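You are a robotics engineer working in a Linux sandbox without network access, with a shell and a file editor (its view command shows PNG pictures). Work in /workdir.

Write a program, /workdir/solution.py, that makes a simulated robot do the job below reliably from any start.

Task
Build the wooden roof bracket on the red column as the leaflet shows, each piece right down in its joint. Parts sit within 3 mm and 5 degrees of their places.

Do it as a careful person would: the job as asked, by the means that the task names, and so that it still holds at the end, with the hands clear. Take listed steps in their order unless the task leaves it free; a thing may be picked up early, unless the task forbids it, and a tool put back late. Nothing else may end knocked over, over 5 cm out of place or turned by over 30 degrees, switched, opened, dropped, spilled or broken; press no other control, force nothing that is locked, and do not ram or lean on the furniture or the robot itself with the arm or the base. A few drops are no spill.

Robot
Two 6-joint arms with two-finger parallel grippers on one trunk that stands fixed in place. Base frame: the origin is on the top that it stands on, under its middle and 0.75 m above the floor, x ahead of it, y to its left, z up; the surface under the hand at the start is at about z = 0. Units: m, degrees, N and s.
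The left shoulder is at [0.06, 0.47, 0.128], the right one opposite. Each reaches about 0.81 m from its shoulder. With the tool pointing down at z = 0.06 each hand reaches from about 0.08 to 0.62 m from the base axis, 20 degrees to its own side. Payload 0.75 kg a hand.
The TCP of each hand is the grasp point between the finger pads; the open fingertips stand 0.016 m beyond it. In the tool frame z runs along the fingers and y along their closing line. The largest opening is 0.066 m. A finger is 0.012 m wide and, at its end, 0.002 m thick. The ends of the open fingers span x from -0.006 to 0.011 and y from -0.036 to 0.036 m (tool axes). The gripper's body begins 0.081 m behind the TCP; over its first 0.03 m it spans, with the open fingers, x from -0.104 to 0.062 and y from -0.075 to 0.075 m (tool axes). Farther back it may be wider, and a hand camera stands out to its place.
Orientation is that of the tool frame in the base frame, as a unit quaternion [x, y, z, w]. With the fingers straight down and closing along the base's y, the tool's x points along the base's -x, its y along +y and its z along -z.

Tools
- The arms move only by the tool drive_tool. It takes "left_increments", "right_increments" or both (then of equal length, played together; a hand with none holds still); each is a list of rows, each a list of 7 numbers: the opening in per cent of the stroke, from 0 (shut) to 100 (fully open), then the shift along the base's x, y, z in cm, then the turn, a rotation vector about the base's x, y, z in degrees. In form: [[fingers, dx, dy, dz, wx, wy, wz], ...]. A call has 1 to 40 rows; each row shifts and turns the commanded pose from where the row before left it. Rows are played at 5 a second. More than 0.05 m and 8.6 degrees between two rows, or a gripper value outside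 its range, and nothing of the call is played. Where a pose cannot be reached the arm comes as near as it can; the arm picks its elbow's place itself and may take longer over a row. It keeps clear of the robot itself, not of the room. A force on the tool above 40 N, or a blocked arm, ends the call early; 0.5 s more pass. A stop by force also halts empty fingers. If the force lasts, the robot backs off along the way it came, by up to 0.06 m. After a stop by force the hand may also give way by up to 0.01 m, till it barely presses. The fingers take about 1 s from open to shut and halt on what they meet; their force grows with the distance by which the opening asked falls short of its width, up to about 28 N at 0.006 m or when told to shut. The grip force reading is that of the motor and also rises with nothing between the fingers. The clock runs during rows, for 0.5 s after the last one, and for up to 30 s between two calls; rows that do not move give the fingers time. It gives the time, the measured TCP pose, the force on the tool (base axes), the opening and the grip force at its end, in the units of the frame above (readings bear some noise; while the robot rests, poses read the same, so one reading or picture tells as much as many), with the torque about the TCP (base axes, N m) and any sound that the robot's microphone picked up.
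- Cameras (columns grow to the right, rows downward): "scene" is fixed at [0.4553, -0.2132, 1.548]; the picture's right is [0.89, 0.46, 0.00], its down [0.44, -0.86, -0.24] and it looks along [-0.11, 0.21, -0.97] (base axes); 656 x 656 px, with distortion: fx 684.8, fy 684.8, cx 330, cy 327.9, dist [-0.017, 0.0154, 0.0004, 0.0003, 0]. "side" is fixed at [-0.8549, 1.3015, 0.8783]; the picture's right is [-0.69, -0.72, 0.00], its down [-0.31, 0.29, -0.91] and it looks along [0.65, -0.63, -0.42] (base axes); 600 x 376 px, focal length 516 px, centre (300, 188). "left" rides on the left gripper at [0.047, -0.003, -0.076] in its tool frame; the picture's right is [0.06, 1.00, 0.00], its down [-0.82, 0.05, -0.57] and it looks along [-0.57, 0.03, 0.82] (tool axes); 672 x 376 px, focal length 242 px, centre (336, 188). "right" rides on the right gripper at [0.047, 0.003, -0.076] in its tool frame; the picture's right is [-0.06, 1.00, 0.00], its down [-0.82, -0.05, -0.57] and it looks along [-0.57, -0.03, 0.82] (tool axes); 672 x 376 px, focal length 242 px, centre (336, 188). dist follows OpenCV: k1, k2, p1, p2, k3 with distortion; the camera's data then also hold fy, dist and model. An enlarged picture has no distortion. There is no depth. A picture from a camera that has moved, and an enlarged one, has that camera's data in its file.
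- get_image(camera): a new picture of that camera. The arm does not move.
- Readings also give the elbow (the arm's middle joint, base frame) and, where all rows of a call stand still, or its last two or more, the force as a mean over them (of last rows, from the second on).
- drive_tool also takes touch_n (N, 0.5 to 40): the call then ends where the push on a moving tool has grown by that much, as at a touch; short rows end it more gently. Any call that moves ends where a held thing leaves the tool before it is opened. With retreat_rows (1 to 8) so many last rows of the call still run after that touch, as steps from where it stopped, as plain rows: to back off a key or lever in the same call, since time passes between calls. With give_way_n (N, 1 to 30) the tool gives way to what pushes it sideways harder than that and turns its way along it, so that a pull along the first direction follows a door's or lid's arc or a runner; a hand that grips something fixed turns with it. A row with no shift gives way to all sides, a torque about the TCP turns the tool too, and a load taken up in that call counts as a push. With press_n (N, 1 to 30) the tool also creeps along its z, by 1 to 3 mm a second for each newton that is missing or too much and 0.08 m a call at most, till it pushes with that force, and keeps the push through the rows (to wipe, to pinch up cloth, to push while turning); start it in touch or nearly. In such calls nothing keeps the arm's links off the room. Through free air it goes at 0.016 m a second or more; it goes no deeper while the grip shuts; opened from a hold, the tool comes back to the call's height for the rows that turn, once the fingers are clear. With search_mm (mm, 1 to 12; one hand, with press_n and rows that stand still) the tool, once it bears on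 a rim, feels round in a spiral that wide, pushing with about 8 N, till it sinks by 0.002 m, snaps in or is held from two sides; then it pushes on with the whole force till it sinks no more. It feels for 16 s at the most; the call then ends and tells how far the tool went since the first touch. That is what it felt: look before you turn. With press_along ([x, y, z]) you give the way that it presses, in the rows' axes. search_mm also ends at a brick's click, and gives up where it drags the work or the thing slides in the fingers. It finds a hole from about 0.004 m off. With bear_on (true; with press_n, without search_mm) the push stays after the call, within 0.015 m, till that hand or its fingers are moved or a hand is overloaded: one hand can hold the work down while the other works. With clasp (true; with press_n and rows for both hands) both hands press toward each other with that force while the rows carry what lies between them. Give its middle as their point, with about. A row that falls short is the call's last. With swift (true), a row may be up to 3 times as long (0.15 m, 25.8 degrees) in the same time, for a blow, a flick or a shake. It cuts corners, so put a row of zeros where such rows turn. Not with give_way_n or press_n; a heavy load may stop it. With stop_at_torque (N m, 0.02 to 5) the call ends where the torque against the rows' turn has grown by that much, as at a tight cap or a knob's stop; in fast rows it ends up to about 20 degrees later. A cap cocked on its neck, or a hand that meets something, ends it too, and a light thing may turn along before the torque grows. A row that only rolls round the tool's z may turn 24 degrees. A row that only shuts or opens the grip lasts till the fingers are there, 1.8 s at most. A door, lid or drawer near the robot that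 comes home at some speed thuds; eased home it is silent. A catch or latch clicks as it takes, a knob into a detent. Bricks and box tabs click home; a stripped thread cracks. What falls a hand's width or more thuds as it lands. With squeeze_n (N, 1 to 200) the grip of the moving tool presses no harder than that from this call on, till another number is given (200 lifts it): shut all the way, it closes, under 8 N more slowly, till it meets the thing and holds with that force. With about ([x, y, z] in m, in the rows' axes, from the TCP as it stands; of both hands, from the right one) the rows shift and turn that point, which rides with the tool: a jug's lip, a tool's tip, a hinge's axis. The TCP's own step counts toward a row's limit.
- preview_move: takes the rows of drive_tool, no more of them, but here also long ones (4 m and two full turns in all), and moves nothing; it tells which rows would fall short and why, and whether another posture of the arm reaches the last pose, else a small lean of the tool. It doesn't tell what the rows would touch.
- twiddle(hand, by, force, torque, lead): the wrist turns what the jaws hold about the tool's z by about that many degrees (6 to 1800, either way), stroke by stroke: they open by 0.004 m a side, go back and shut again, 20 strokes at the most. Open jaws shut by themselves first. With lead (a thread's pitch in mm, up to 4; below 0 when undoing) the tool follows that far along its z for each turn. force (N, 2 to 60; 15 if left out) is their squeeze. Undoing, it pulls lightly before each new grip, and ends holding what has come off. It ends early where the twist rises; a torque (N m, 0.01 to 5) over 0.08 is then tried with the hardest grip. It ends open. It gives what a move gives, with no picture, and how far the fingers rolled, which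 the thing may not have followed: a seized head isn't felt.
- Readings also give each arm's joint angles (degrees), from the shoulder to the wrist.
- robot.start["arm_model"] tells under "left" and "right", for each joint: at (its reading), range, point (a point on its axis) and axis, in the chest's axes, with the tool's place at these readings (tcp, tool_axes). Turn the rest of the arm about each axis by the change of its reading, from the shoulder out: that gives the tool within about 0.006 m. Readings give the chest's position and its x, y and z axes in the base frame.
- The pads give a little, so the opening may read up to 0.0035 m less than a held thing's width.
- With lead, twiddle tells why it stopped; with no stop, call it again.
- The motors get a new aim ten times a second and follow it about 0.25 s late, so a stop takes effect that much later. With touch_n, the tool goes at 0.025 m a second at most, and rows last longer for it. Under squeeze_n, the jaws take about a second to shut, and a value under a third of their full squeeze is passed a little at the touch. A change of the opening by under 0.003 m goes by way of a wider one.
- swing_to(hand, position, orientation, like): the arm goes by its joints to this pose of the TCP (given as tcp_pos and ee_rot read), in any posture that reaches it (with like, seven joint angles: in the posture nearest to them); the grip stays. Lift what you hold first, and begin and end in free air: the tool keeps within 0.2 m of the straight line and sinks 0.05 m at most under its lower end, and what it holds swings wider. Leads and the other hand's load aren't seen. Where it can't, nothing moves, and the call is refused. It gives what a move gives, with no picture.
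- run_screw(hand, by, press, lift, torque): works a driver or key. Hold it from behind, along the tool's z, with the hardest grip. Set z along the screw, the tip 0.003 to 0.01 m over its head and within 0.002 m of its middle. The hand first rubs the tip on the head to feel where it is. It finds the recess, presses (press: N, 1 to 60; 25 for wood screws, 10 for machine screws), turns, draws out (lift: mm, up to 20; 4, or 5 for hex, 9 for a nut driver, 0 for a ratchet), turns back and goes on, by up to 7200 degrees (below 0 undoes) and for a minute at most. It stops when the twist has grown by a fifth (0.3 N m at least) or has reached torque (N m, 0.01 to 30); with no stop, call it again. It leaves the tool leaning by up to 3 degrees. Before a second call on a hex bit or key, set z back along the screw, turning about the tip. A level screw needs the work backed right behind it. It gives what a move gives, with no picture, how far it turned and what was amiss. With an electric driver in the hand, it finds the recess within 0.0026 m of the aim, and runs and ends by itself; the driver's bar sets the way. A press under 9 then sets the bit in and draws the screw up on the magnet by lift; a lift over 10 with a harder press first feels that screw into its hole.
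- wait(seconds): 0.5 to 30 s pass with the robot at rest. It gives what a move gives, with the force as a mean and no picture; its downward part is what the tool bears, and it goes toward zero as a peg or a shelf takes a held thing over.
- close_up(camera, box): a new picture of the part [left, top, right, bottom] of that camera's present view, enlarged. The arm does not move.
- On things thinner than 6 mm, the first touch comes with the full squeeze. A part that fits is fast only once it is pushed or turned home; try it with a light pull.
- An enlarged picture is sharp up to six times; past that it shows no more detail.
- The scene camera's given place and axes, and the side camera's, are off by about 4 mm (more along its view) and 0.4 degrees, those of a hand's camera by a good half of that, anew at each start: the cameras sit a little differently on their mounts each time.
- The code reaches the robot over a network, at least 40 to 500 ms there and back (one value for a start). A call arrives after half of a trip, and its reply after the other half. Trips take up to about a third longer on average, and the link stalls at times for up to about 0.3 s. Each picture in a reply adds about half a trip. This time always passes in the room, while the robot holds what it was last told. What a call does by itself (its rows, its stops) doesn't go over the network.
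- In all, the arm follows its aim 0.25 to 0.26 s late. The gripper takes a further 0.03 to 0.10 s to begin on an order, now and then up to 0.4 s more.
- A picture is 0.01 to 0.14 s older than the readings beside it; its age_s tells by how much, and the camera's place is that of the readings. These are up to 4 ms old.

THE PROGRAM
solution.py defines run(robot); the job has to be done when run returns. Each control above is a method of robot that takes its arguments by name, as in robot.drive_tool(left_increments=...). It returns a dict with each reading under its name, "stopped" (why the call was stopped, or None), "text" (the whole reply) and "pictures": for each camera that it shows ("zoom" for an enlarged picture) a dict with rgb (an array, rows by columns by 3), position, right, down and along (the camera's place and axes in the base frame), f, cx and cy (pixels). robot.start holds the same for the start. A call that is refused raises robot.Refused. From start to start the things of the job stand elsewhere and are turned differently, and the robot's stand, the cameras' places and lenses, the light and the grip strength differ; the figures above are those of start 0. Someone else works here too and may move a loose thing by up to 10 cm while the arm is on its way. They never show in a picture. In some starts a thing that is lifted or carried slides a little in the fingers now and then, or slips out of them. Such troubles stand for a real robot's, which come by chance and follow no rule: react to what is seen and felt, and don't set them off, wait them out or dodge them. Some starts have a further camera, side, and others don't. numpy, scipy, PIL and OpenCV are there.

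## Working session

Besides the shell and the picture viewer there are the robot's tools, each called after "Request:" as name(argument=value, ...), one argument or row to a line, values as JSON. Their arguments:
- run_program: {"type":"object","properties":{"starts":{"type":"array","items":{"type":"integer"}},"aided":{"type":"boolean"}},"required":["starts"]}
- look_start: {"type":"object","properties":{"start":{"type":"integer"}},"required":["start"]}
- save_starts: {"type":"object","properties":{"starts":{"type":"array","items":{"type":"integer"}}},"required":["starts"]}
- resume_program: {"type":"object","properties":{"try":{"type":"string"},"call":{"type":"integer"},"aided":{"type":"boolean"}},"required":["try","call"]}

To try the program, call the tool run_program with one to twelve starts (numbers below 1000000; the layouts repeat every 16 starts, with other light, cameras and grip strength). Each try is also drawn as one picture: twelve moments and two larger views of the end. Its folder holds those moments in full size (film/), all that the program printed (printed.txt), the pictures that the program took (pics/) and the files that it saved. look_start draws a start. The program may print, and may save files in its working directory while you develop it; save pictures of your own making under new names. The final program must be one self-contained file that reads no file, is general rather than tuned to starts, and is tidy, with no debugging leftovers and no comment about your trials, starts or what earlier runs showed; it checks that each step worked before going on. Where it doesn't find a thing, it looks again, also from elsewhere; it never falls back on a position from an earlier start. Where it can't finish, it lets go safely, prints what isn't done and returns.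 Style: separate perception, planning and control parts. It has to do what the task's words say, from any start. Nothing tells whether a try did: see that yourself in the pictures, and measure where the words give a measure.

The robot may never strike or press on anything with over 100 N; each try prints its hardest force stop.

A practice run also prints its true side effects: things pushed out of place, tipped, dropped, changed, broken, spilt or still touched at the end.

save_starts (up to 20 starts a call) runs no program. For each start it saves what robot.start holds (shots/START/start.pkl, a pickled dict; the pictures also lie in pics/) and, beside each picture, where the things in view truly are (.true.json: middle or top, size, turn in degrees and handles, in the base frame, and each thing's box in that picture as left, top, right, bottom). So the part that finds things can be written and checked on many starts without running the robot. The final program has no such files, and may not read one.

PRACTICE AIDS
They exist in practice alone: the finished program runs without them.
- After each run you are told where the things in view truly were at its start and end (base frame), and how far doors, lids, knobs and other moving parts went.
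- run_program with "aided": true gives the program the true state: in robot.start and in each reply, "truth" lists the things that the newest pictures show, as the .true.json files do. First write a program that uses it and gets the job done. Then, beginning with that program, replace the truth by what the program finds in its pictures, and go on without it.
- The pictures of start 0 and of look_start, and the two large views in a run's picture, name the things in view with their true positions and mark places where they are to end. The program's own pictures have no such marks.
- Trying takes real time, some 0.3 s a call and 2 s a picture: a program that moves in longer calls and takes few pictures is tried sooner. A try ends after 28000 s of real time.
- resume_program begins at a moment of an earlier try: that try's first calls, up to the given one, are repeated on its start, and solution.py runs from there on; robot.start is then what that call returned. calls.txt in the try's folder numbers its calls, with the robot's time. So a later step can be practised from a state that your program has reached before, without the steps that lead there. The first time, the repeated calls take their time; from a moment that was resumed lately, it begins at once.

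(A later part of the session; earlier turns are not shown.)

Request:
run_program(
  starts=[0],
  aided=true,
)

```text
start 0: the program crashed; ended at 63 s after 32 calls; force stops 0; side effects: none; picture: runs/011_start0/film.png
truly, at the start (base frame, m): model column middle [0.341, 0.118, 0.047], turned -89.0 degrees; large block middle [0.597, -0.267, 0.017], turned -62.0 degrees; short green arm middle [0.337, 0.46, 0.018], turned 171.0 degrees; short blue arm middle [0.463, 0.146, 0.014], turned 93.0 degrees; small block middle [0.446, -0.214, 0.014], turned -179.0 degrees; small block middle [0.175, -0.175, 0.01], turned -100.0 degrees; small block middle [0.24, -0.269, 0.014], turned 109.0 degrees; small block middle [0.275, -0.002, 0.01], turned -119.0 degrees; long green arm middle [0.338, 0.36, 0.018], turned -1.0 degrees; long blue arm middle [0.411, 0.62, 0.014], turned 179.0 degrees; small block middle [0.065, -0.271, 0.01], turned -74.0 degrees; small block middle [0.362, -0.116, 0.014], turned 115.0 degrees; small block middle [0.166, 0.131, 0.01], turned 30.0 degrees; small block middle [0.324, -0.384, 0.01], turned -44.0 degrees; green beam middle [0.336, 0.268, 0.015], turned -1.0 degrees; blue beam middle [0.339, 0.406, 0.015], turned -1.0 degrees
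truly, at the end (base frame, m): model column middle [0.341, 0.118, 0.047], turned -89.0 degrees; large block middle [0.597, -0.267, 0.017], turned -62.0 degrees; short green arm middle [0.337, 0.46, 0.018], turned 171.0 degrees; short blue arm middle [0.463, 0.146, 0.014], turned 93.0 degrees; small block middle [0.446, -0.214, 0.014], turned -179.0 degrees; small block middle [0.175, -0.175, 0.01], turned -100.0 degrees; small block middle [0.24, -0.269, 0.014], turned 109.0 degrees; small block middle [0.275, -0.002, 0.01], turned -119.0 degrees; long green arm middle [0.338, 0.36, 0.018], turned -1.0 degrees; long blue arm middle [0.411, 0.62, 0.014], turned 179.0 degrees; small block middle [0.065, -0.271, 0.01], turned -74.0 degrees; small block middle [0.362, -0.116, 0.014], turned 115.0 degrees; small block middle [0.166, 0.131, 0.01], turned 30.0 degrees; small block middle [0.324, -0.384, 0.01], turned -44.0 degrees; green beam middle [0.336, 0.268, 0.015], turned -1.0 degrees; blue beam middle [0.339, 0.406, 0.015], turned -1.0 degrees
Traceback (most recent call last):
  File "solution.py", line 17, in run
    test('dither',[2,2],[-1.5,-1.5,1.1,1.1,-.8,-.8,.6,.6,-.45,-.45,.3,.3,0])
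    ~~~~^^^^^^^^^^^^^^^^^^^^^^^^^^^^^^^^^^^^^^^^^^^^^^^^^^^^^^^^^^^^^^^^^^^^
  File "solution.py", line 10, in test
    for i in range(n): r.append(seq(back+ramp))
                                ~~~^^^^^^^^^^^
  File "solution.py", line 7, in seq
    def seq(offs): L.play([fk(q0+rad(np.array(o)*np.ones(6))) for o in offs]); return q()
                   ~~~~~~^^^^^^^^^^^^^^^^^^^^^^^^^^^^^^^^^^^^^^^^^^^^^^^^^^^^
  File "/workdir/dev/base.py", line 43, in play
    r=s.robot.drive_tool(**{s.side+'_increments':rows[i:i+40]},**k); s.read(r)
Refused: row 3 steps farther than a row can; nothing moved
```

```bash
cd /workdir; cat runs/011_start0/res.txt
```

```text
cat: runs/011_start0/res.txt: No such file or directory
```

```bash
cd /workdir; ls; ls src dev runs; cat solution.py; cat dev/base.py
```

```text
dev
pics
runs
shots
solution.py
src
start0
dev:
__pycache__
base.py
bundle.py
bundle2.py
fitfinger.py
fitgeo.py
motion.py
parts_param.py
sheet.py
viz.py

runs:
002_start0
003_start1
004_start0
005_start0
006_start0
007_start0
008_start0
009_start0
010_start0
011_start0

src:
a_geometry.py
c_tracker.py
import sys; sys.path.insert(0,'/workdir/dev')
from base import *
def run(robot):
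    L=Arm(robot,'left'); out={}
    L.go(tool((0.32,0.06,0.2),-50,10)); q0=L.kin.ik(L.cmd); fk=L.kin.fk
    def q(): return deg(L.kin.ik(L.T)-q0)
    def seq(offs): L.play([fk(q0+rad(np.array(o)*np.ones(6))) for o in offs]); return q()
    def test(name,back,ramp,n=6):
        r=[]
        for i in range(n): r.append(seq(back+ramp))
        out[name]=np.array(r)
    test('step2',[-2,-2,-2],[0])
    test('step2neg',[2,2,2],[0])
    test('ramp4',[-2,-3,-3],[-2.25,-1.5,-.75,0])
    test('slow',[-2,-2,-2],list(np.linspace(-1.4,0,8)))
    test('ease',[-2,-3,-3],[-2,-1.2,-.7,-.4,-.2,-.1,0])
    test('dither',[2,2],[-1.5,-1.5,1.1,1.1,-.8,-.8,.6,.6,-.45,-.45,.3,.3,0])
    seq([-2,-2,-2,0]); out['creep']=np.array([seq([0]) for i in range(10)])
    seq([-2,-2,-2,0]); out['stair']=np.array([seq([0.06*i]) for i in range(25)])
    seq([-2,-2,-2,0]); r=[]
    for i in range(20): r.append(seq([0.06*i+0.1,0.06*i-0.35]))
    out['pulse']=np.array(r)
    pickle.dump(out,open('out.pkl','wb'))
    np.set_printoptions(precision=2,suppress=True,floatmode='fixed',linewidth=200)
    with open('res.txt','w') as f:
        for k,v in out.items(): print(k,v.std(0) if len(v)==6 else '',file=f); print(v.T,file=f)
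import numpy as np, pickle, time, cv2
from scipy.spatial.transform import Rotation as Rot
def rx(a): c,s=np.cos(a),np.sin(a); return np.array([[1,0,0],[0,c,-s],[0,s,c]])
def ry(a): c,s=np.cos(a),np.sin(a); return np.array([[c,0,s],[0,1,0],[-s,0,c]])
def rz(a): c,s=np.cos(a),np.sin(a); return np.array([[c,-s,0],[s,c,0],[0,0,1]])
def pose(R=np.eye(3),p=(0,0,0)):
    T=np.eye(4); T[:3,:3]=R; T[:3,3]=p; return T
def inv(T): return pose(T[:3,:3].T,-T[:3,:3].T@T[:3,3])
def rotvec(R): return Rot.from_matrix(R).as_rotvec()
def rotmat(v): return Rot.from_rotvec(v).as_matrix()
rad=np.radians; deg=np.degrees
DOWN=np.diag([-1.,1,-1])
def tool(p,yaw=0,lean=0): return pose(rz(rad(yaw))@ry(rad(-lean))@DOWN,p)
class Kin:
    def __init__(s,start,side):
        m=start['arm_model'][side]; P=np.array(m['point'])
        s.S=P[1]+np.array([0,0,start['chest position'][2]])
        s.L=[np.linalg.norm(P[3]-P[1]),np.linalg.norm(P[5]-P[3]),np.linalg.norm(np.array(m['tcp'])-P[5])]
        s.off=rad(11.3)
    def fk(s,q):
        R1=rz(q[0]); E=s.S+R1@ry(q[1]+s.off)[:,2]*s.L[0]
        R3=R1@ry(q[1]+q[2]); W=E+R3[:,2]*s.L[1]
        R=R3@rz(q[3])@ry(q[4])@rz(q[5])
        return pose(R,W+R[:,2]*s.L[2])
    def ik(s,T):
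        W=T[:3,3]-T[:3,2]*s.L[2]-s.S; d=np.linalg.norm(W)
        if d>=s.L[0]+s.L[1]: return None
        a1=np.arctan2(W[1],W[0]); r=np.hypot(W[0],W[1]); el=np.arctan2(r,W[2])
        u=el-np.arccos((s.L[0]**2+d*d-s.L[1]**2)/(2*s.L[0]*d)); f=el+np.arccos((s.L[1]**2+d*d-s.L[0]**2)/(2*s.L[1]*d))
        M=(rz(a1)@ry(f)).T@T[:3,:3]
        return np.array([a1,u-s.off,f-u+s.off,np.arctan2(M[1,2],M[0,2]),np.arccos(np.clip(M[2,2],-1,1)),np.arctan2(M[2,1],-M[2,0])])
class Arm:
    def __init__(s,robot,side):
        s.robot,s.side=robot,side; s.kin=Kin(robot.start,side); s.read(robot.start); s.cmd=s.T.copy(); s.grip=100; s.log=[]
    def read(s,r):
        s.r=r; s.T=pose(Rot.from_quat(r[s.side+'_ee_rot']).as_matrix(),r[s.side+'_tcp_pos']); s.width=r[s.side+'_grip_width']
    def play(s,poses,grip=None,**k):
        if grip is not None: s.grip=grip
        rows=[]
        for T in poses:
            rows.append([float(s.grip),*((T[:3,3]-s.cmd[:3,3])*100).tolist(),*deg(rotvec(T[:3,:3]@s.cmd[:3,:3].T)).tolist()]); s.cmd=T.copy()
        for i in range(0,len(rows),40):
            r=s.robot.drive_tool(**{s.side+'_increments':rows[i:i+40]},**k); s.read(r)
            if r['stopped']:
                print('STOP',r['stopped']); s.cmd=s.T.copy(); break
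        s.log.append(dict(cmd=s.cmd.copy(),T=s.T.copy(),t=r['t'],q=r[s.side+'_joint angles'],F=r[s.side+'_force'],M=r[s.side+'_ft_torque'],n=len(rows)))
        return r
    def line(s,T,step=0.03,astep=7,grip=None,hold=0,**k):
        A=s.cmd; d=T[:3,3]-A[:3,3]; w=rotvec(T[:3,:3]@A[:3,:3].T)
        n=max(1,int(np.ceil(max(np.linalg.norm(d)/step,deg(np.linalg.norm(w))/astep))))
        return s.play([pose(rotmat(w*i/n)@A[:3,:3],A[:3,3]+d*i/n) for i in range(1,n+1)]+[T]*hold,grip,**k)
    def go(s,T,grip=None):
        a=s.kin.ik(s.cmd); b=s.kin.ik(T); assert b is not None
        n=1
        while True:
            P=[s.kin.fk(a+(b-a)*i/n) for i in range(n+1)]
            if all(np.linalg.norm(p[:3,3]-q[:3,3])<0.04 and deg(np.linalg.norm(rotvec(p[:3,:3]@q[:3,:3].T)))<8 for p,q in zip(P,P[1:])): break
            n+=1
        return s.play(P[1:],grip)
```

```bash
cd /workdir; cat src/a_geometry.py; cat src/c_tracker.py; cat dev/parts_param.py
```

```text
"""Builds the wooden roof bracket on the red column.

Parts of this file:
  geometry    rigid motions, and solid models of the pieces and of the hand
  perception  finds the pieces in pictures and fits their models to the edges seen there
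  planning    chooses arm, grasp, viewpoint and path, clear of everything known
  control     moves the arms, makes up for their friction, and works through the leaflet

Lengths are in metres and angles in radians, unless a name or a comment says otherwise.
"""
import itertools
from dataclasses import dataclass

import cv2
import numpy as np
from scipy.spatial import ConvexHull
from scipy.spatial.transform import Rotation

# =============================================================================================
# Geometry
# =============================================================================================

MM = 0.001
DEG = np.pi / 180
UP = np.array([0.0, 0.0, 1.0])
norm = np.linalg.norm


def rot_x(angle):
    c, s = np.cos(angle), np.sin(angle)
    return np.array([[1, 0, 0], [0, c, -s], [0, s, c]])


def rot_y(angle):
    c, s = np.cos(angle), np.sin(angle)
    return np.array([[c, 0, s], [0, 1, 0], [-s, 0, c]])


def rot_z(angle):
    c, s = np.cos(angle), np.sin(angle)
    return np.array([[c, -s, 0], [s, c, 0], [0, 0, 1]])


def to_matrix(turn):
    return cv2.Rodrigues(np.asarray(turn, float))[0]


def to_turn(matrix):
    return Rotation.from_matrix(matrix).as_rotvec()


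def pose(place=(0, 0, 0), axes=None):
    result = np.eye(4)
    result[:3, 3] = place
    if axes is not None:
        result[:3, :3] = axes
    return result


def inverse(frame):
    return pose(-frame[:3, :3].T @ frame[:3, 3], frame[:3, :3].T)


def apply(frame, points):
    return np.asarray(points) @ frame[:3, :3].T + frame[:3, 3]


def shifted(frame, shift):
    return pose(frame[:3, 3] + shift, frame[:3, :3])


def nudged(frame, step):
    """The frame after a shift step[:3] and a turn step[3:], both in its own axes."""
    return frame @ pose(step[:3], to_matrix(step[3:]))


def step_between(first, second):
    """The step for which nudged(first, step) is second."""
    between = inverse(first) @ second
    return np.r_[between[:3, 3], to_turn(between[:3, :3])]


def blend(first, second, share):
    return nudged(first, step_between(first, second) * share)


def yaw_of(frame):
    return np.arctan2(frame[1, 0], frame[0, 0])


def tilt_of(frame):
    return np.arccos(np.clip(frame[2, 2], -1, 1))


def wrap(angle, period=2 * np.pi):
    return (angle + period / 2) % period - period / 2


def unit(vectors):
    return vectors / np.maximum(norm(vectors, axis=-1, keepdims=True), 1e-12)


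NEUTRAL, WOOD, GREEN, BLUE, RED, STONE, BLACK = range(7)


class Solid:
    """A union of convex lumps, each of one colour, with points sampled along its edges."""

    def __init__(self, lumps, spacing=0.7 * MM):
        self.lumps = [np.asarray(corners, float) for corners, _ in lumps]
        self.colours = np.array([colour for _, colour in lumps])
        hulls = [ConvexHull(corners) for corners in self.lumps]
        planes = [np.unique(np.round(hull.equations, 7), axis=0) for hull in hulls]
        self.planes = np.tile([0.0, 0.0, 0.0, -1.0], (len(planes), max(map(len, planes)), 1))
        for padded, own in zip(self.planes, planes):
            padded[:len(own)] = own
        self.corners = np.vstack(self.lumps)
        self.low, self.high = self.corners.min(0), self.corners.max(0)
        self.middle = (self.low + self.high) / 2
        self.radius = norm(self.corners - self.middle, axis=1).max()
        self.spacing = spacing
        if spacing:
            self._sample_edges(hulls)

    def gap(self, points):
        """About how far each point is outside the solid; negative inside."""
        heights = np.einsum('lfk,nk->nlf', self.planes[..., :3], points) + self.planes[..., 3]
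        return heights.max(2).min(1)

    def cast(self, origin, rays):
        """For each ray: how many of its lengths lie before the solid, and the colour met."""
        rate = np.einsum('lfk,nk->nlf', self.planes[..., :3], rays)
        height = self.planes[..., :3] @ origin + self.planes[..., 3]
        crossing = -height / np.where(np.abs(rate) < 1e-12, 1e-12, rate)
        enter = np.where(rate <= -1e-12, crossing, 0.0).max(2)
        leave = np.where(rate > -1e-12, crossing, np.inf).min(2)
        depth = np.where(enter < leave, enter, np.inf)
        return depth.min(1), self.colours[depth.argmin(1)]

    def _sample_edges(self, hulls):
        rows = []
        for hull, colour in zip(hulls, self.colours):
            for facet, neighbours in enumerate(hull.neighbors):
                for corner, other in enumerate(neighbours):
                    faces = hull.equations[[facet, other], :3]
                    if other < facet or faces[0] @ faces[1] > 0.9999:
                        continue
                    start, end = hull.points[np.delete(hull.simplices[facet], corner)]
                    count = max(1, int(norm(end - start) / self.spacing))
                    points = start + np.outer((np.arange(count) + 0.5) / count, end - start)
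                    common = np.r_[unit(end - start), faces.ravel(), colour, len(rows)]
                    rows.append(np.c_[points, np.tile(common, (count, 1)), np.arange(count)])
        rows = np.vstack(rows)
        points, first, second = rows[:, :3], rows[:, 6:9], rows[:, 9:12]
        cosine = np.sum(first * second, axis=1, keepdims=True)
        outside = np.ones(len(rows), bool)
        for this, that in ((first, second), (second, first)):
            over_face = points + 2e-5 * this - 2e-4 * unit(that - cosine * this)
            past_edge = points - 1e-5 * this + 2e-4 * unit(that - cosine * this)
            outside &= (self.gap(over_face) > 0) & (self.gap(past_edge) > 0)
        rows = rows[outside]
        self.points, self.tangents = rows[:, :3], rows[:, 3:6]
        self.faces = rows[:, 6:12].reshape(-1, 2, 3)
        self.edge_colours, self.edge_ids, self.edge_ranks = rows[:, 12:].astype(int).T


def square(side, z, x=0.0):
    return [(x + i * side / 2, j * side / 2, z) for i in (-1, 1) for j in (-1, 1)]


def ring(radius, z, count=32):
    angles = np.arange(count) * 2 * np.pi / count
    return [(radius * np.cos(angle), radius * np.sin(angle), z) for angle in angles]


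def box(xs, ys, zs):
    return list(itertools.product(xs, ys, zs))


def solid_from_mm(lumps, **options):
    return Solid([(np.array(corners) * MM, colour) for corners, colour in lumps], **options)
from a_geometry import *

# =============================================================================================
# Perception: pictures, and the fit of solid models to their edges
# =============================================================================================

# Each paint as log(red / green), log(blue / green), with the table's grey at zero.
PAINTS = [(NEUTRAL, 0.0, 0.0), (NEUTRAL, 0.01, -0.10), (NEUTRAL, -0.06, 0.12),
          (WOOD, 0.17, -0.30), (GREEN, -0.55, -0.18), (BLUE, -0.35, 0.50), (RED, 0.80, 0.0)]


def tints(rgb):
    logs = np.log(cv2.GaussianBlur(rgb.astype(np.float32), (0, 0), 0.8) + 8)
    return np.dstack([logs[..., 0] - logs[..., 1], logs[..., 2] - logs[..., 1]])


class Picture:
    """A pinhole picture. Pixel i covers the coordinates from i to i + 1."""

    def __init__(self, data, grey=None):
        self.f, self.centre = data['f'], np.array([data['cx'], data['cy']])
        self.rgb = np.asarray(data['rgb'])
        self.size = np.array(self.rgb.shape[1::-1])
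        axes = np.column_stack([data['right'], data['down'], data['along']])
        self.camera = pose(data['position'], Rotation.from_matrix(axes).as_matrix())
        self.smooth = cv2.GaussianBlur(self.rgb.astype(np.float32), (0, 0), 0.7)
        self.tints = tints(self.rgb)
        self.grey = self._commonest_tint() if grey is None else grey
        self._paints = None

    def _commonest_tint(self):
        light = self.smooth.mean(2)
        tint = self.tints[light > 0.8 * np.percentile(light, 60)][::7]
        return np.median(tint, axis=0)

    def paint(self, colour):
        """How surely each pixel shows that colour, from 0 to 1."""
        if self._paints is None:
            tint = self.tints - self.grey.astype(np.float32)
            costs = np.array([(tint[..., 0] - a) ** 2 + (tint[..., 1] - b) ** 2 for _, a, b in PAINTS])
            odds = np.exp((costs.min(0) - costs) / 0.015)
            odds /= odds.sum(0)
            self._paints = {name: own for (name, _, _), own in zip(PAINTS, odds)}
        return self._paints[colour]

    def project(self, points, camera=None):
        """Pixels and depths of points, seen from the given pose of the camera."""
        local = apply(inverse(self.camera if camera is None else camera), points)
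        depth = np.maximum(local[..., 2], 1e-4)
        return local[..., :2] / depth[..., None] * self.f + self.centre, depth

    def rays(self, pixels, camera=None):
        flat = (np.asarray(pixels, float) - self.centre) / self.f
        local = np.concatenate([flat, np.ones(flat.shape[:-1] + (1,))], axis=-1)
        return local @ (self.camera if camera is None else camera)[:3, :3].T

    def on_level(self, pixels, z, camera=None):
        """The points at height z that these pixels show."""
        origin = (self.camera if camera is None else camera)[:3, 3]
        rays = self.rays(pixels, camera)
        return origin + rays * ((z - origin[2]) / np.minimum(rays[..., 2:], -1e-3))

    def contains(self, pixels, margin=0):
        return np.all((pixels > margin) & (pixels < self.size - margin), axis=-1)


def sample(image, pixels):
    at = (pixels - 0.5).astype(np.float32)
    return cv2.remap(image, at[..., 0], at[..., 1], cv2.INTER_LINEAR, borderMode=cv2.BORDER_REPLICATE)


class Body:
    """A frame whose pose is estimated, perhaps carried by another and perhaps with a shape."""

    def __init__(self, local, solid=None, carrier=None):
        self.local, self.solid, self.carrier = local.copy(), solid, carrier

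    @property
    def world(self):
        return self.local if self.carrier is None else self.carrier.world @ self.local

    def chain(self):
        return [self] + (self.carrier.chain() if self.carrier else [])


def first_hits(origin, rays, bodies):
    """For each ray: how many of its lengths lie before the first body, its colour, its index."""
    depth, colour = np.full(len(rays), np.inf), np.full(len(rays), NEUTRAL)
    which = np.full(len(rays), -1)
    directions = unit(rays)
    for index, body in enumerate(bodies):
        back = inverse(body.world)
        towards = apply(body.world, body.solid.middle) - origin
        near = np.nonzero(towards @ towards - (directions @ towards) ** 2 < body.solid.radius ** 2)[0]
        if len(near):
            hit, paint = body.solid.cast(apply(back, origin), rays[near] @ back[:3, :3].T)
            nearer = hit < depth[near]
            depth[near[nearer]], colour[near[nearer]], which[near[nearer]] = hit[nearer], paint[nearer], index
    return depth, colour, which


class Outline:
    """Points on the edges that a camera should see of some bodies."""

    def __init__(self, picture, camera, bodies, screens, stride):
        origin = camera[:3, 3]
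        columns = []
        for index, body in enumerate(bodies):
            solid, world = body.solid, body.world
            facing = np.einsum('nfk,nk->nf', solid.faces, unit(apply(inverse(world), origin) - solid.points))
            sharp = np.sum(solid.faces[:, 0] * solid.faces[:, 1], axis=1) < 0.85
            rim = facing.min(1) <= 0
            points = apply(world, solid.points)
            pixels, depth = picture.project(points, camera)
            along = picture.project(points + solid.tangents @ world[:3, :3].T * solid.spacing, camera)[0] - pixels
            every = np.maximum(1, np.round(stride / np.maximum(norm(along, axis=1), 0.05))).astype(int)
            keep = (facing.max(1) > 0) & (rim | sharp) & (depth > 0.02) & picture.contains(pixels, 4)
            keep &= (solid.edge_ranks % every == np.minimum(every // 2, 2)) & (rim | (solid.edge_colours != STONE))
            normal = unit(along[keep, ::-1] * [1, -1])
            outward = solid.faces[keep].sum(1) @ world[:3, :3].T
            back_face = solid.faces[np.nonzero(keep)[0], facing[keep].argmin(1)] @ world[:3, :3].T
            outward = np.where(rim[keep, None], unit(outward) + 0.01 * back_face, outward)
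            side = picture.project(points[keep] + 1e-4 * outward, camera)[0] - pixels[keep]
            normal *= np.where(np.sum(side * normal, axis=1) < 0, -1, 1)[:, None]
            columns.append((np.full(keep.sum(), index), solid.points[keep], points[keep], pixels[keep], normal,
                            rim[keep], solid.edge_colours[keep], solid.edge_ids[keep] + 1000 * index))
        owner, local, points, pixels, normal, rim, colour, edge = map(np.concatenate, zip(*columns))
        rays = points - origin
        depth = first_hits(origin, rays, list(bodies) + list(screens))[0]
        keep = (1 - depth) * norm(rays, axis=1) < 0.4 * MM
        behind = np.full(len(keep), -1)
        probe = keep & rim
        outer_rays = picture.rays(pixels[probe] + 2.0 * normal[probe], camera)
        behind[probe] = first_hits(origin, outer_rays, bodies)[1]
        self.bodies, self.owner, self.local = bodies, owner[keep], local[keep]
        self.normal, self.colour, self.edge = normal[keep], colour[keep], edge[keep]
        self.border = (rim & (behind != colour))[keep]

    def __len__(self):
        return len(self.owner)

    def points(self):
        worlds = np.array([body.world for body in self.bodies])[self.owner]
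        return np.einsum('nij,nj->ni', worlds[:, :3, :3], self.local) + worlds[:, :3, 3]


def colour_steps(picture, outline, pixels, reach):
    """Offsets along the normals to where each edge's colour ends, and which were found."""
    width = 3 if reach < 10 else 5
    steps = np.arange(-reach - width, reach + width + 1.0)
    lines = pixels[:, None] + steps[None, :, None] * outline.normal[:, None]
    profile = np.zeros(lines.shape[:2], np.float32)
    for colour in (WOOD, GREEN, BLUE, RED):
        own = outline.border & (outline.colour == colour)
        if own.any():
            profile[own] = sample(picture.paint(colour), lines[own])
    kernel = np.r_[np.ones(width), 0, -np.ones(width)][None] / width
    drop = cv2.filter2D(profile, -1, kernel)[:, width:-width]
    steps = steps[width:-width]
    best = np.argmax(drop * (1 - 0.4 * (steps / reach) ** 2), axis=1)
    return steps[best], drop[np.arange(len(best)), best] > 0.45


def contrast_steps(picture, outline, pixels, reach):
    """Offsets along the normals to the nearest clear edge in the picture, and which were found."""
    steps = np.arange(-reach - 1, reach + 1.01, 0.5)
    lines = pixels[:, None] + steps[None, :, None] * outline.normal[:, None]
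    along = outline.normal[:, None, ::-1] * [1, -1]
    profile = sum(sample(picture.smooth, lines + side * along) for side in (-2, -1, 0, 1, 2)) / 5
    slope = norm(profile[:, 2:] - profile[:, :-2], axis=2)
    inner = slope[:, 1:-1]
    peaks = (inner >= slope[:, :-2]) & (inner > slope[:, 2:])
    steps = steps[2:-2]
    best = np.argmax(peaks * np.sqrt(inner) * np.exp(-0.5 * (steps / (0.7 * reach)) ** 2), axis=1)
    rows = np.arange(len(best))
    before, peak, after = (slope[rows, best + i] for i in range(3))
    refined = steps[best] + 0.25 * (before - after) / np.minimum(before - 2 * peak + after, -1e-6)
    clear = peak > 1.2 + 0.012 * profile.mean((1, 2)) + 1.3 * slope.min(1)
    return refined, peaks[rows, best] & clear


@dataclass
class Fit:
    """How well a picture bears out the bodies' edges, as counts for each body."""
    expected: dict
    found: dict

    def share(self, *bodies):
        return sum(self.found[b] for b in bodies) / max(1, sum(self.expected[b] for b in bodies))


COARSE = ((24, True), (24, True), (12, True), (6, True), (3, False), (2, False), (2, False))
MEDIUM = COARSE[2:]


class Estimate:
    """The poses of some bodies with their joint covariance: a Kalman filter on edges."""

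    def __init__(self):
        self.bodies, self.covariance = [], np.zeros((0, 0))

    def _span(self, body):
        first = 6 * self.bodies.index(body)
        return slice(first, first + 6)

    def loosen(self, body, shift, turn):
        """Adds to the doubt about a body's pose; shift and turn are in its own axes."""
        if body not in self.bodies:
            self.bodies.append(body)
            self.covariance = np.pad(self.covariance, (0, 6))
        span = self._span(body)
        spread = np.r_[np.broadcast_to(shift, 3), np.broadcast_to(turn, 3)]
        self.covariance[span, span] += np.diag(spread ** 2 + 1e-14)

    def snapshot(self):
        return [body.local.copy() for body in self.bodies], self.covariance.copy()

    def restore(self, snapshot):
        for body, local in zip(self.bodies, snapshot[0]):
            body.local = local.copy()
        self.covariance = snapshot[1].copy()

    def _jacobian(self, points, gradients, body):
        """How gradients . points changes with the poses, for points that ride on the body."""
        rows = np.zeros((len(points), len(self.covariance)))
        for link in body.chain():
            if link in self.bodies:
                world = link.world
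                gradient = gradients @ world[:3, :3]
                rows[:, self._span(link)] = np.c_[gradient, np.cross(apply(inverse(world), points), gradient)]
        return rows

    def doubt(self, body, other):
        """Standard deviation of the body's place relative to the other, along the base's axes."""
        points = np.tile(body.world[:3, 3], (3, 1))
        rows = self._jacobian(points, np.eye(3), body) - self._jacobian(points, np.eye(3), other)
        return np.sqrt(np.diag(rows @ self.covariance @ rows.T))

    def update(self, views, bodies, stages=MEDIUM):
        """Fits the bodies to views, each (picture, camera body, bodies that only hide things)."""
        prior = [body.local.copy() for body in self.bodies]
        prior_weight = np.linalg.inv(self.covariance)
        fit = Fit(dict.fromkeys(bodies, 0), dict.fromkeys(bodies, 0))
        weight, last = prior_weight, None
        for stage in stages:
            reach, by_colour = stage
            if stage != last:
                outlines = [Outline(picture, camera.world, bodies, screens, 8 if by_colour else 5)
                            for picture, camera, screens in views]
            last = stage
            terms = [self._measure(picture, camera, outline, reach, by_colour)
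                     for (picture, camera, _), outline in zip(views, outlines) if len(outline)]
            if not terms:
                break
            rows, offsets, weights, owner, expected = map(np.concatenate, zip(*terms))
            moved = np.concatenate([step_between(old, body.local) for old, body in zip(prior, self.bodies)])
            step = np.zeros(len(moved))
            for scale in np.geomspace(reach / 2, max(0.6, reach / 6), 4):
                trust = weights / (1 + ((offsets - rows @ step) / scale) ** 2) ** 2
                weight = prior_weight + rows.T @ (rows * trust[:, None])
                step = np.linalg.solve(weight, rows.T @ (trust * offsets) - prior_weight @ moved)
            for body in self.bodies:
                body.local = nudged(body.local, step[self._span(body)])
            good = np.abs(offsets - rows @ step) < (2.5 if by_colour else 1.2)
            for index, body in enumerate(bodies):
                fit.expected[body] = int(np.sum(expected == index))
                fit.found[body] = int(np.sum(good & (owner == index)))
        self.covariance = np.linalg.inv(weight)
        return fit

    def _measure(self, picture, camera, outline, reach, by_colour):
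        points, world = outline.points(), camera.world
        pixels, depth = picture.project(points, world)
        offsets, found = (colour_steps if by_colour else contrast_steps)(picture, outline, pixels, reach)
        usable = outline.border & (outline.colour != STONE) if by_colour else np.ones(len(outline), bool)
        points, depth, normal, owner = points[found], depth[found], outline.normal[found], outline.owner[found]
        inward = -np.sum(normal * (pixels[found] - picture.centre), axis=1) / picture.f
        gradients = np.c_[normal, inward] @ world[:3, :3].T * (picture.f / depth)[:, None]
        rows = -self._jacobian(points, gradients, camera)
        for index in np.unique(owner):
            own = owner == index
            rows[own] += self._jacobian(points[own], gradients[own], outline.bodies[index])
        # The points of one edge share its errors, so that a long edge counts for little more than a short one.
        _, edge, count = np.unique(outline.edge[found], return_inverse=True, return_counts=True)
        slack = np.where(outline.colour[found] == STONE, 0.4, np.where(outline.border[found], 0.06, 0.12)) * MM
        shared = (slack * picture.f / depth) ** 2 + (1.0 if by_colour else 0.15) ** 2
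        weights = 1 / (0.4 ** 2 + shared * count[edge] / 2)
        return rows, offsets[found], weights, owner, outline.owner[usable]
import sys; sys.path.insert(0,'/workdir/src')
from a_geometry import *
PAR=dict(slot=17.,ch=1.2,
 s_w=28.,s_foot=22.,s_sh=7.,s_fl=11.,s_h=20.,
 l_w=56.,l_foot=42.,l_sh=12.,l_fl=20.,l_h=33.,l_ch=1.2,l_slot=17.,
 b_w=16.,b_h=22.,b_n=11.,b_slot=17.,b_ch=1.2,L1=62.,L2=100.,L3=122.,
 a1=25.,a2=14.5,a2z=2.,a3=6.,a3z=6.5,a4z=13.,peg=8.,peg_h=6.,peg_ch=1.2,peg_in=11.,
 e1=12.,e1z=9.,e2=8.,e2z=14.,
 c_w=130.,c_h=20.,c_r=20.,c_top=86.,c_rr=2.5,c_rz=3.,c_z0=28.,c_pr=34.,c_pz=23.,ten=16.,ten_top=94.,ten_ch=1.5)
PAR.update(slot=16.8,ch=1.35,s_foot=21,s_sh=8,s_fl=12,l_sh=14,l_fl=21,l_ch=1.35,l_slot=16.8,b_slot=16.8,b_ch=1.35,a1=26,a2=15,b_w=15.9,b_h=21.9,
 c_w=128.6,c_h=19.3,c_r=22,c_top=85,c_rr=2.55,c_rz=5.8,c_z0=31.7,c_pr=35.3,c_pz=26,ten=16,ten_ch=1.3)
def build(name,P=PAR):
    g=type('P',(),P)
    def peg(side,z0,z1,ch,x=0): return (square(side,z0,x)+square(side,z1-ch,x)+square(side-2*ch,z1,x),WOOD)
    if name=='small':
        w=g.s_w/2; i=g.slot/2
        l=[(square(g.s_foot,0)+square(g.s_w,g.s_sh)+square(g.s_w,g.s_fl),WOOD)]
        for s in (-1,1): l.append((box((-w,w),(s*i,s*w),(g.s_fl,g.s_h-g.ch))+box((-w,w),(s*(i+g.ch),s*w),(g.s_h,)),WOOD))
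    elif name=='large':
        w=g.l_w/2; i=g.l_slot/2
        l=[(square(g.l_foot,0)+square(g.l_w,g.l_sh)+square(g.l_w,g.l_fl),WOOD)]
        for s in (-1,1):
            for t in (-1,1): l.append((box((t*i,t*w),(s*i,s*w),(g.l_fl,g.l_h-g.l_ch))+box((t*(i+g.l_ch),t*w),(s*(i+g.l_ch),s*w),(g.l_h,)),WOOD))
    elif name=='col':
        l=[(square(g.c_w,0)+square(g.c_w,g.c_h),STONE),(ring(g.c_pr,g.c_h)+ring(g.c_pr,g.c_pz)+ring(g.c_r+2,g.c_z0),STONE),(ring(g.c_r,g.c_z0+0.3)+ring(g.c_r,g.c_top-g.c_rz)+ring(g.c_r-g.c_rr,g.c_top),RED),peg(g.ten,g.c_top,g.ten_top,g.ten_ch)]
    else:
        col=GREEN if name[0]=='g' else BLUE; t=int(name[1]); L=P['L%d'%t]; h=g.b_h; i=g.b_slot/2; c=g.b_ch
        end=[(L-g.a1,0),(L-g.a2,g.a2z),(L-g.a3,g.a3z),(L,g.a4z),(L,h)] if t<3 else [(L-g.e1,0),(L,g.e1z),(L,g.e2z),(L-g.e2,h)]
        inner=[(i,0),(i,h-c),(i+c,h)] if col==GREEN else [(i+c,0),(i,c),(i,h)]
        y=(-g.b_w/2,g.b_w/2)
        l=[([(s*x,yy,z) for x,z in end+inner for yy in y],col) for s in (-1,1)]
        l.append((box((-i,i),y,(0,g.b_n) if col==GREEN else (g.b_n,h)),col))
        if t<3: l+=[peg(g.peg,h,h+g.peg_h,g.peg_ch,s*(L-g.peg_in)) for s in (-1,1)]
    return solid_from_mm(l)
```

View /workdir/start0/pics/000_scene.png

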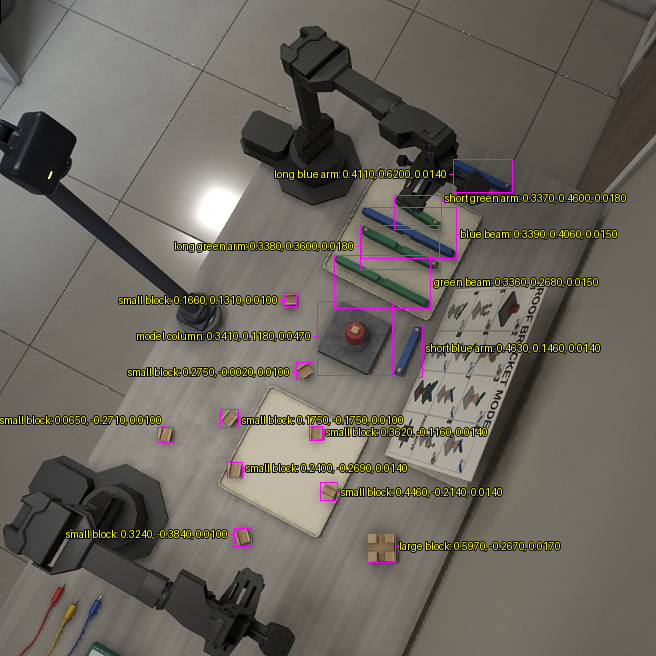

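```bash
cd /workdir; ls pics start0/pics shots/0/pics runs/010_start0 runs/010_start0/pics | head -80; cat shots/0/pics/*scene.true.json | head -120; cat dev/viz.py dev/sheet.py dev/fitfinger.py; nproc; free -g
```

```text
pics:

runs/010_start0:
calls.txt
film
film.png
pics
pics.pkl
printed.txt
solution.py

runs/010_start0/pics:
000_left.json
000_left.png
000_right.json
000_right.png
000_scene.json
000_scene.png
000_side.json
000_side.png
003_zoom.json
003_zoom.png
005_zoom.json
005_zoom.png
007_zoom.json
007_zoom.png
009_zoom.json
009_zoom.png
012_zoom.json
012_zoom.png
014_zoom.json
014_zoom.png
016_zoom.json
016_zoom.png
018_zoom.json
018_zoom.png
020_zoom.json
020_zoom.png
022_zoom.json
022_zoom.png
024_zoom.json
024_zoom.png
027_zoom.json
027_zoom.png
029_zoom.json
029_zoom.png
031_zoom.json
031_zoom.png
033_zoom.json
033_zoom.png
035_zoom.json
035_zoom.png
037_zoom.json
037_zoom.png
040_zoom.json
040_zoom.png
042_zoom.json
042_zoom.png
044_zoom.json
044_zoom.png
046_zoom.json
046_zoom.png
048_zoom.json
048_zoom.png
050_zoom.json
050_zoom.png
052_zoom.json
052_zoom.png
055_zoom.json
055_zoom.png
057_zoom.json
057_zoom.png
059_zoom.json
059_zoom.png
061_zoom.json
061_zoom.png
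063_zoom.json
063_zoom.png
065_zoom.json
065_zoom.png
{"time_s": 0.0, "things": [{"name": "model column", "centre": [0.341, 0.118, 0.047], "size": [0.13, 0.13, 0.094], "yaw": -89.0, "tilt": 0, "foot_top_z": [0.0, 0.094], "box": [317, 301, 392, 375]}, {"name": "large block", "centre": [0.597, -0.267, 0.017], "size": [0.056, 0.056, 0.033], "yaw": -62.0, "tilt": 0, "foot_top_z": [0.0, 0.033], "box": [367, 533, 395, 562]}, {"name": "short green arm", "centre": [0.337, 0.46, 0.018], "size": [0.124, 0.016, 0.028], "yaw": 171.0, "tilt": 0, "foot_top_z": [0.004, 0.032], "box": [394, 195, 441, 229]}, {"name": "short blue arm", "centre": [0.463, 0.146, 0.014], "size": [0.124, 0.016, 0.028], "yaw": 93.0, "tilt": 0, "foot_top_z": [0.0, 0.028], "box": [393, 325, 422, 377]}, {"name": "small block", "centre": [0.446, -0.214, 0.014], "size": [0.028, 0.028, 0.02], "yaw": -179.0, "tilt": 0, "foot_top_z": [0.004, 0.024], "box": [320, 482, 337, 500]}, {"name": "small block", "centre": [0.175, -0.175, 0.01], "size": [0.028, 0.028, 0.02], "yaw": -100.0, "tilt": 0, "foot_top_z": [0.0, 0.02], "box": [220, 409, 238, 427]}, {"name": "small block", "centre": [0.24, -0.269, 0.014], "size": [0.028, 0.028, 0.02], "yaw": 109.0, "tilt": 0, "foot_top_z": [0.004, 0.024], "box": [227, 462, 242, 477]}, {"name": "small block", "centre": [0.275, -0.002, 0.01], "size": [0.028, 0.028, 0.02], "yaw": -119.0, "tilt": 0, "foot_top_z": [0.0, 0.02], "box": [296, 362, 313, 379]}, {"name": "long green arm", "centre": [0.338, 0.36, 0.018], "size": [0.2, 0.016, 0.028], "yaw": -1.0, "tilt": 0, "foot_top_z": [0.004, 0.032], "box": [360, 225, 439, 269]}, {"name": "long blue arm", "centre": [0.411, 0.62, 0.014], "size": [0.2, 0.016, 0.028], "yaw": 179.0, "tilt": 0, "foot_top_z": [0.0, 0.028], "box": [453, 159, 512, 192]}, {"name":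 "small block", "centre": [0.065, -0.271, 0.01], "size": [0.028, 0.028, 0.02], "yaw": -74.0, "tilt": 0, "foot_top_z": [0.0, 0.02], "box": [157, 427, 173, 442]}, {"name": "small block", "centre": [0.362, -0.116, 0.014], "size": [0.028, 0.028, 0.02], "yaw": 115.0, "tilt": 0, "foot_top_z": [0.004, 0.024], "box": [309, 426, 322, 440]}, {"name": "small block", "centre": [0.166, 0.131, 0.01], "size": [0.028, 0.028, 0.02], "yaw": 30.0, "tilt": 0, "foot_top_z": [0.0, 0.02], "box": [284, 293, 296, 306]}, {"name": "small block", "centre": [0.324, -0.384, 0.01], "size": [0.028, 0.028, 0.02], "yaw": -44.0, "tilt": 0, "foot_top_z": [0.0, 0.02], "box": [234, 528, 251, 546]}, {"name": "green beam", "centre": [0.336, 0.268, 0.015], "size": [0.244, 0.016, 0.022], "yaw": -1.0, "tilt": 0, "foot_top_z": [0.004, 0.026], "box": [334, 255, 430, 308]}, {"name": "blue beam", "centre": [0.339, 0.406, 0.015], "size": [0.244, 0.016, 0.022], "yaw": -1.0, "tilt": 0, "foot_top_z": [0.004, 0.026], "box": [361, 207, 456, 258]}]}import sys; sys.path.insert(0,'/workdir/src'); sys.path.insert(0,'/workdir/dev')
from c_tracker import *
from sheet import sheet
def overlay(picture,cam,bodies,screens=(),k=2,gain=1.3):
    im=np.clip(cv2.resize(picture.rgb,None,fx=k,fy=k,interpolation=cv2.INTER_CUBIC)*gain,0,255).astype(np.uint8)
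    o=Outline(picture,cam,bodies,screens,5)
    if len(o):
        px,_=picture.project(o.points(),cam); off,f=contrast_steps(picture,o,px,2)
        for p,ff,of in zip(px,f,off):
            c=(0,255,255) if ff and abs(of)<1.2 else (255,0,255)
            cv2.circle(im,(int((p[0]*k-.5)*8),int((p[1]*k-.5)*8)),8 if k>1 else 4,c,-1,cv2.LINE_AA,3)
    return im
import sys,cv2,numpy as np
def sheet(ims,cols,out,scale=1):
    h=max(i.shape[0] for i in ims); w=max(i.shape[1] for i in ims)
    ims=[cv2.copyMakeBorder(i,0,h-i.shape[0],0,w-i.shape[1],0) for i in ims]
    while len(ims)%cols: ims.append(np.zeros_like(ims[0]))
    m=np.vstack([np.hstack(ims[i:i+cols]) for i in range(0,len(ims),cols)])
    if scale!=1: m=cv2.resize(m,None,fx=scale,fy=scale,interpolation=cv2.INTER_AREA)
    cv2.imwrite(out,m[...,::-1])
from viz import *
import pickle
from scipy.spatial import cKDTree
C=pickle.load(open('/workdir/runs/006_start0/pics.pkl','rb')); B=pickle.load(open('/workdir/runs/009_start0/pics.pkl','rb'))
data=[]; M={'left':[],'right':[]}
for s in range(16):
    d=pickle.load(open(f'/workdir/shots/{s}/start.pkl','rb'))
    for side in M:
        m=d['arm_model'][side]; T=pose(d[side+'_tcp_pos'],Rotation.from_matrix(np.array(m['tool_axes']).T).as_matrix())
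        pic=Picture(d['pictures'][side],np.zeros(2)); M[side].append(inverse(T)@pic.camera)
        data.append((pic,side,d[side+'_grip_width'],(s,side)))
        if s<3: print(side,np.round(M[side][-1][:3,3],4),np.round(to_turn(M[side][-1][:3,:3])/DEG,2),pic.f,d['pictures'][side].keys())
print(sorted(set(round(d[0].f,1) for d in data)))
MT={k:M[k][0] for k in M}
for r in [C[i] for i in (1,21,23,25)]: data.append((Picture(r[4],np.zeros(2)),r[1],r[3],(0,r[1])))
P=dict(x0=-2.2,x1=7.2,X0=-9.,X1=14.,t0=2.,T1=8.,zt=16.,y0=0.,Y0=0.)
def finger(P,sg):
    g=type('P',(),P)
    return solid_from_mm([(box((g.x0,g.x1),(sg*g.y0,sg*(g.y0+g.t0)),(g.zt,))+box((g.X0,g.X1),(sg*g.Y0,sg*(g.Y0+g.T1)),(g.zt-30,)),BLACK)])
keys=list(P); ids=sorted(set(d[3] for d in data)); off={k:np.zeros(3) for k in ids}
for reach in (10,10,8,6,4,3,3,2,2):
    rows=[];rs=[];N=len(keys)+3*len(ids)
    for sg in (-1,1):
        S=finger(P,sg); D={}
        feat=lambda s:np.c_[s.points,s.faces.sum(1)*0.01]
        for k in keys:
            Q=dict(P);Q[k]+=.02;s2=finger(Q,sg); j=cKDTree(feat(s2)).query(feat(S))[1]; d=s2.points[j]-S.points; d-=s2.tangents[j]*np.sum(d*s2.tangents[j],1)[:,None]; D[k]=d/.02
        for pic,side,w,i in data:
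            cam=shifted(MT[side],off[i]); b=Body(pose((0,sg*w/2,0)),S); o=Outline(pic,cam,[b],[],4); px,dep=pic.project(o.points(),cam)
            of,f=contrast_steps(pic,o,px,reach*(2 if pic.f>400 else 1)); f&=o.border&(o.local[:,2]>P['zt']*MM-0.027)
            g=np.c_[o.normal,-np.sum(o.normal*(px-pic.centre),1)/pic.f]@cam[:3,:3].T*(pic.f/dep)[:,None]
            J=np.zeros((len(o),N)); idx=cKDTree(S.points).query(o.local)[1]
            for k in keys: J[:,keys.index(k)]=np.sum(D[k][idx]*g,1)
            J[:,len(keys)+3*ids.index(i):][:,:3]=-g
            rows.append(J[f]);rs.append(of[f])
    J=np.vstack(rows);r=np.concatenate(rs);st=np.zeros(N)
    pr=np.r_[np.full(len(keys),1/2.**2),np.full(3*len(ids),1/.002**2)]; cur=np.r_[np.zeros(len(keys)),np.concatenate([off[k] for k in ids])]
    for _ in range(5):
        w=4/(1+((r-J@st)/reach*2.5)**2)**2; H=J.T@(J*w[:,None])+np.diag(pr); st=np.linalg.solve(H,J.T@(w*r)-pr*cur)
    for k,v in zip(keys,st):P[k]+=v
    for n,k in enumerate(ids): off[k]+=st[len(keys)+3*n:][:3]
    print(len(r),np.median(abs(r-J@st)))
print({k:round(v,2) for k,v in P.items()}); O=np.array([off[k] for k in ids])*1000; print(O.mean(0),O.std(0),O[:2],abs(O).max(0))
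sheet([overlay(p,shifted(MT[s],off[i]),[Body(pose((0,sg*w/2,0)),finger(P,sg)) for sg in (-1,1)],k=1,gain=2) for p,s,w,i in data[-6:]],2,'/tmp/a.png',0.8)
2
               total        used        free      shared  buff/cache   available
Mem:               3           0           3           0           0           3
Swap:              0           0           0
```

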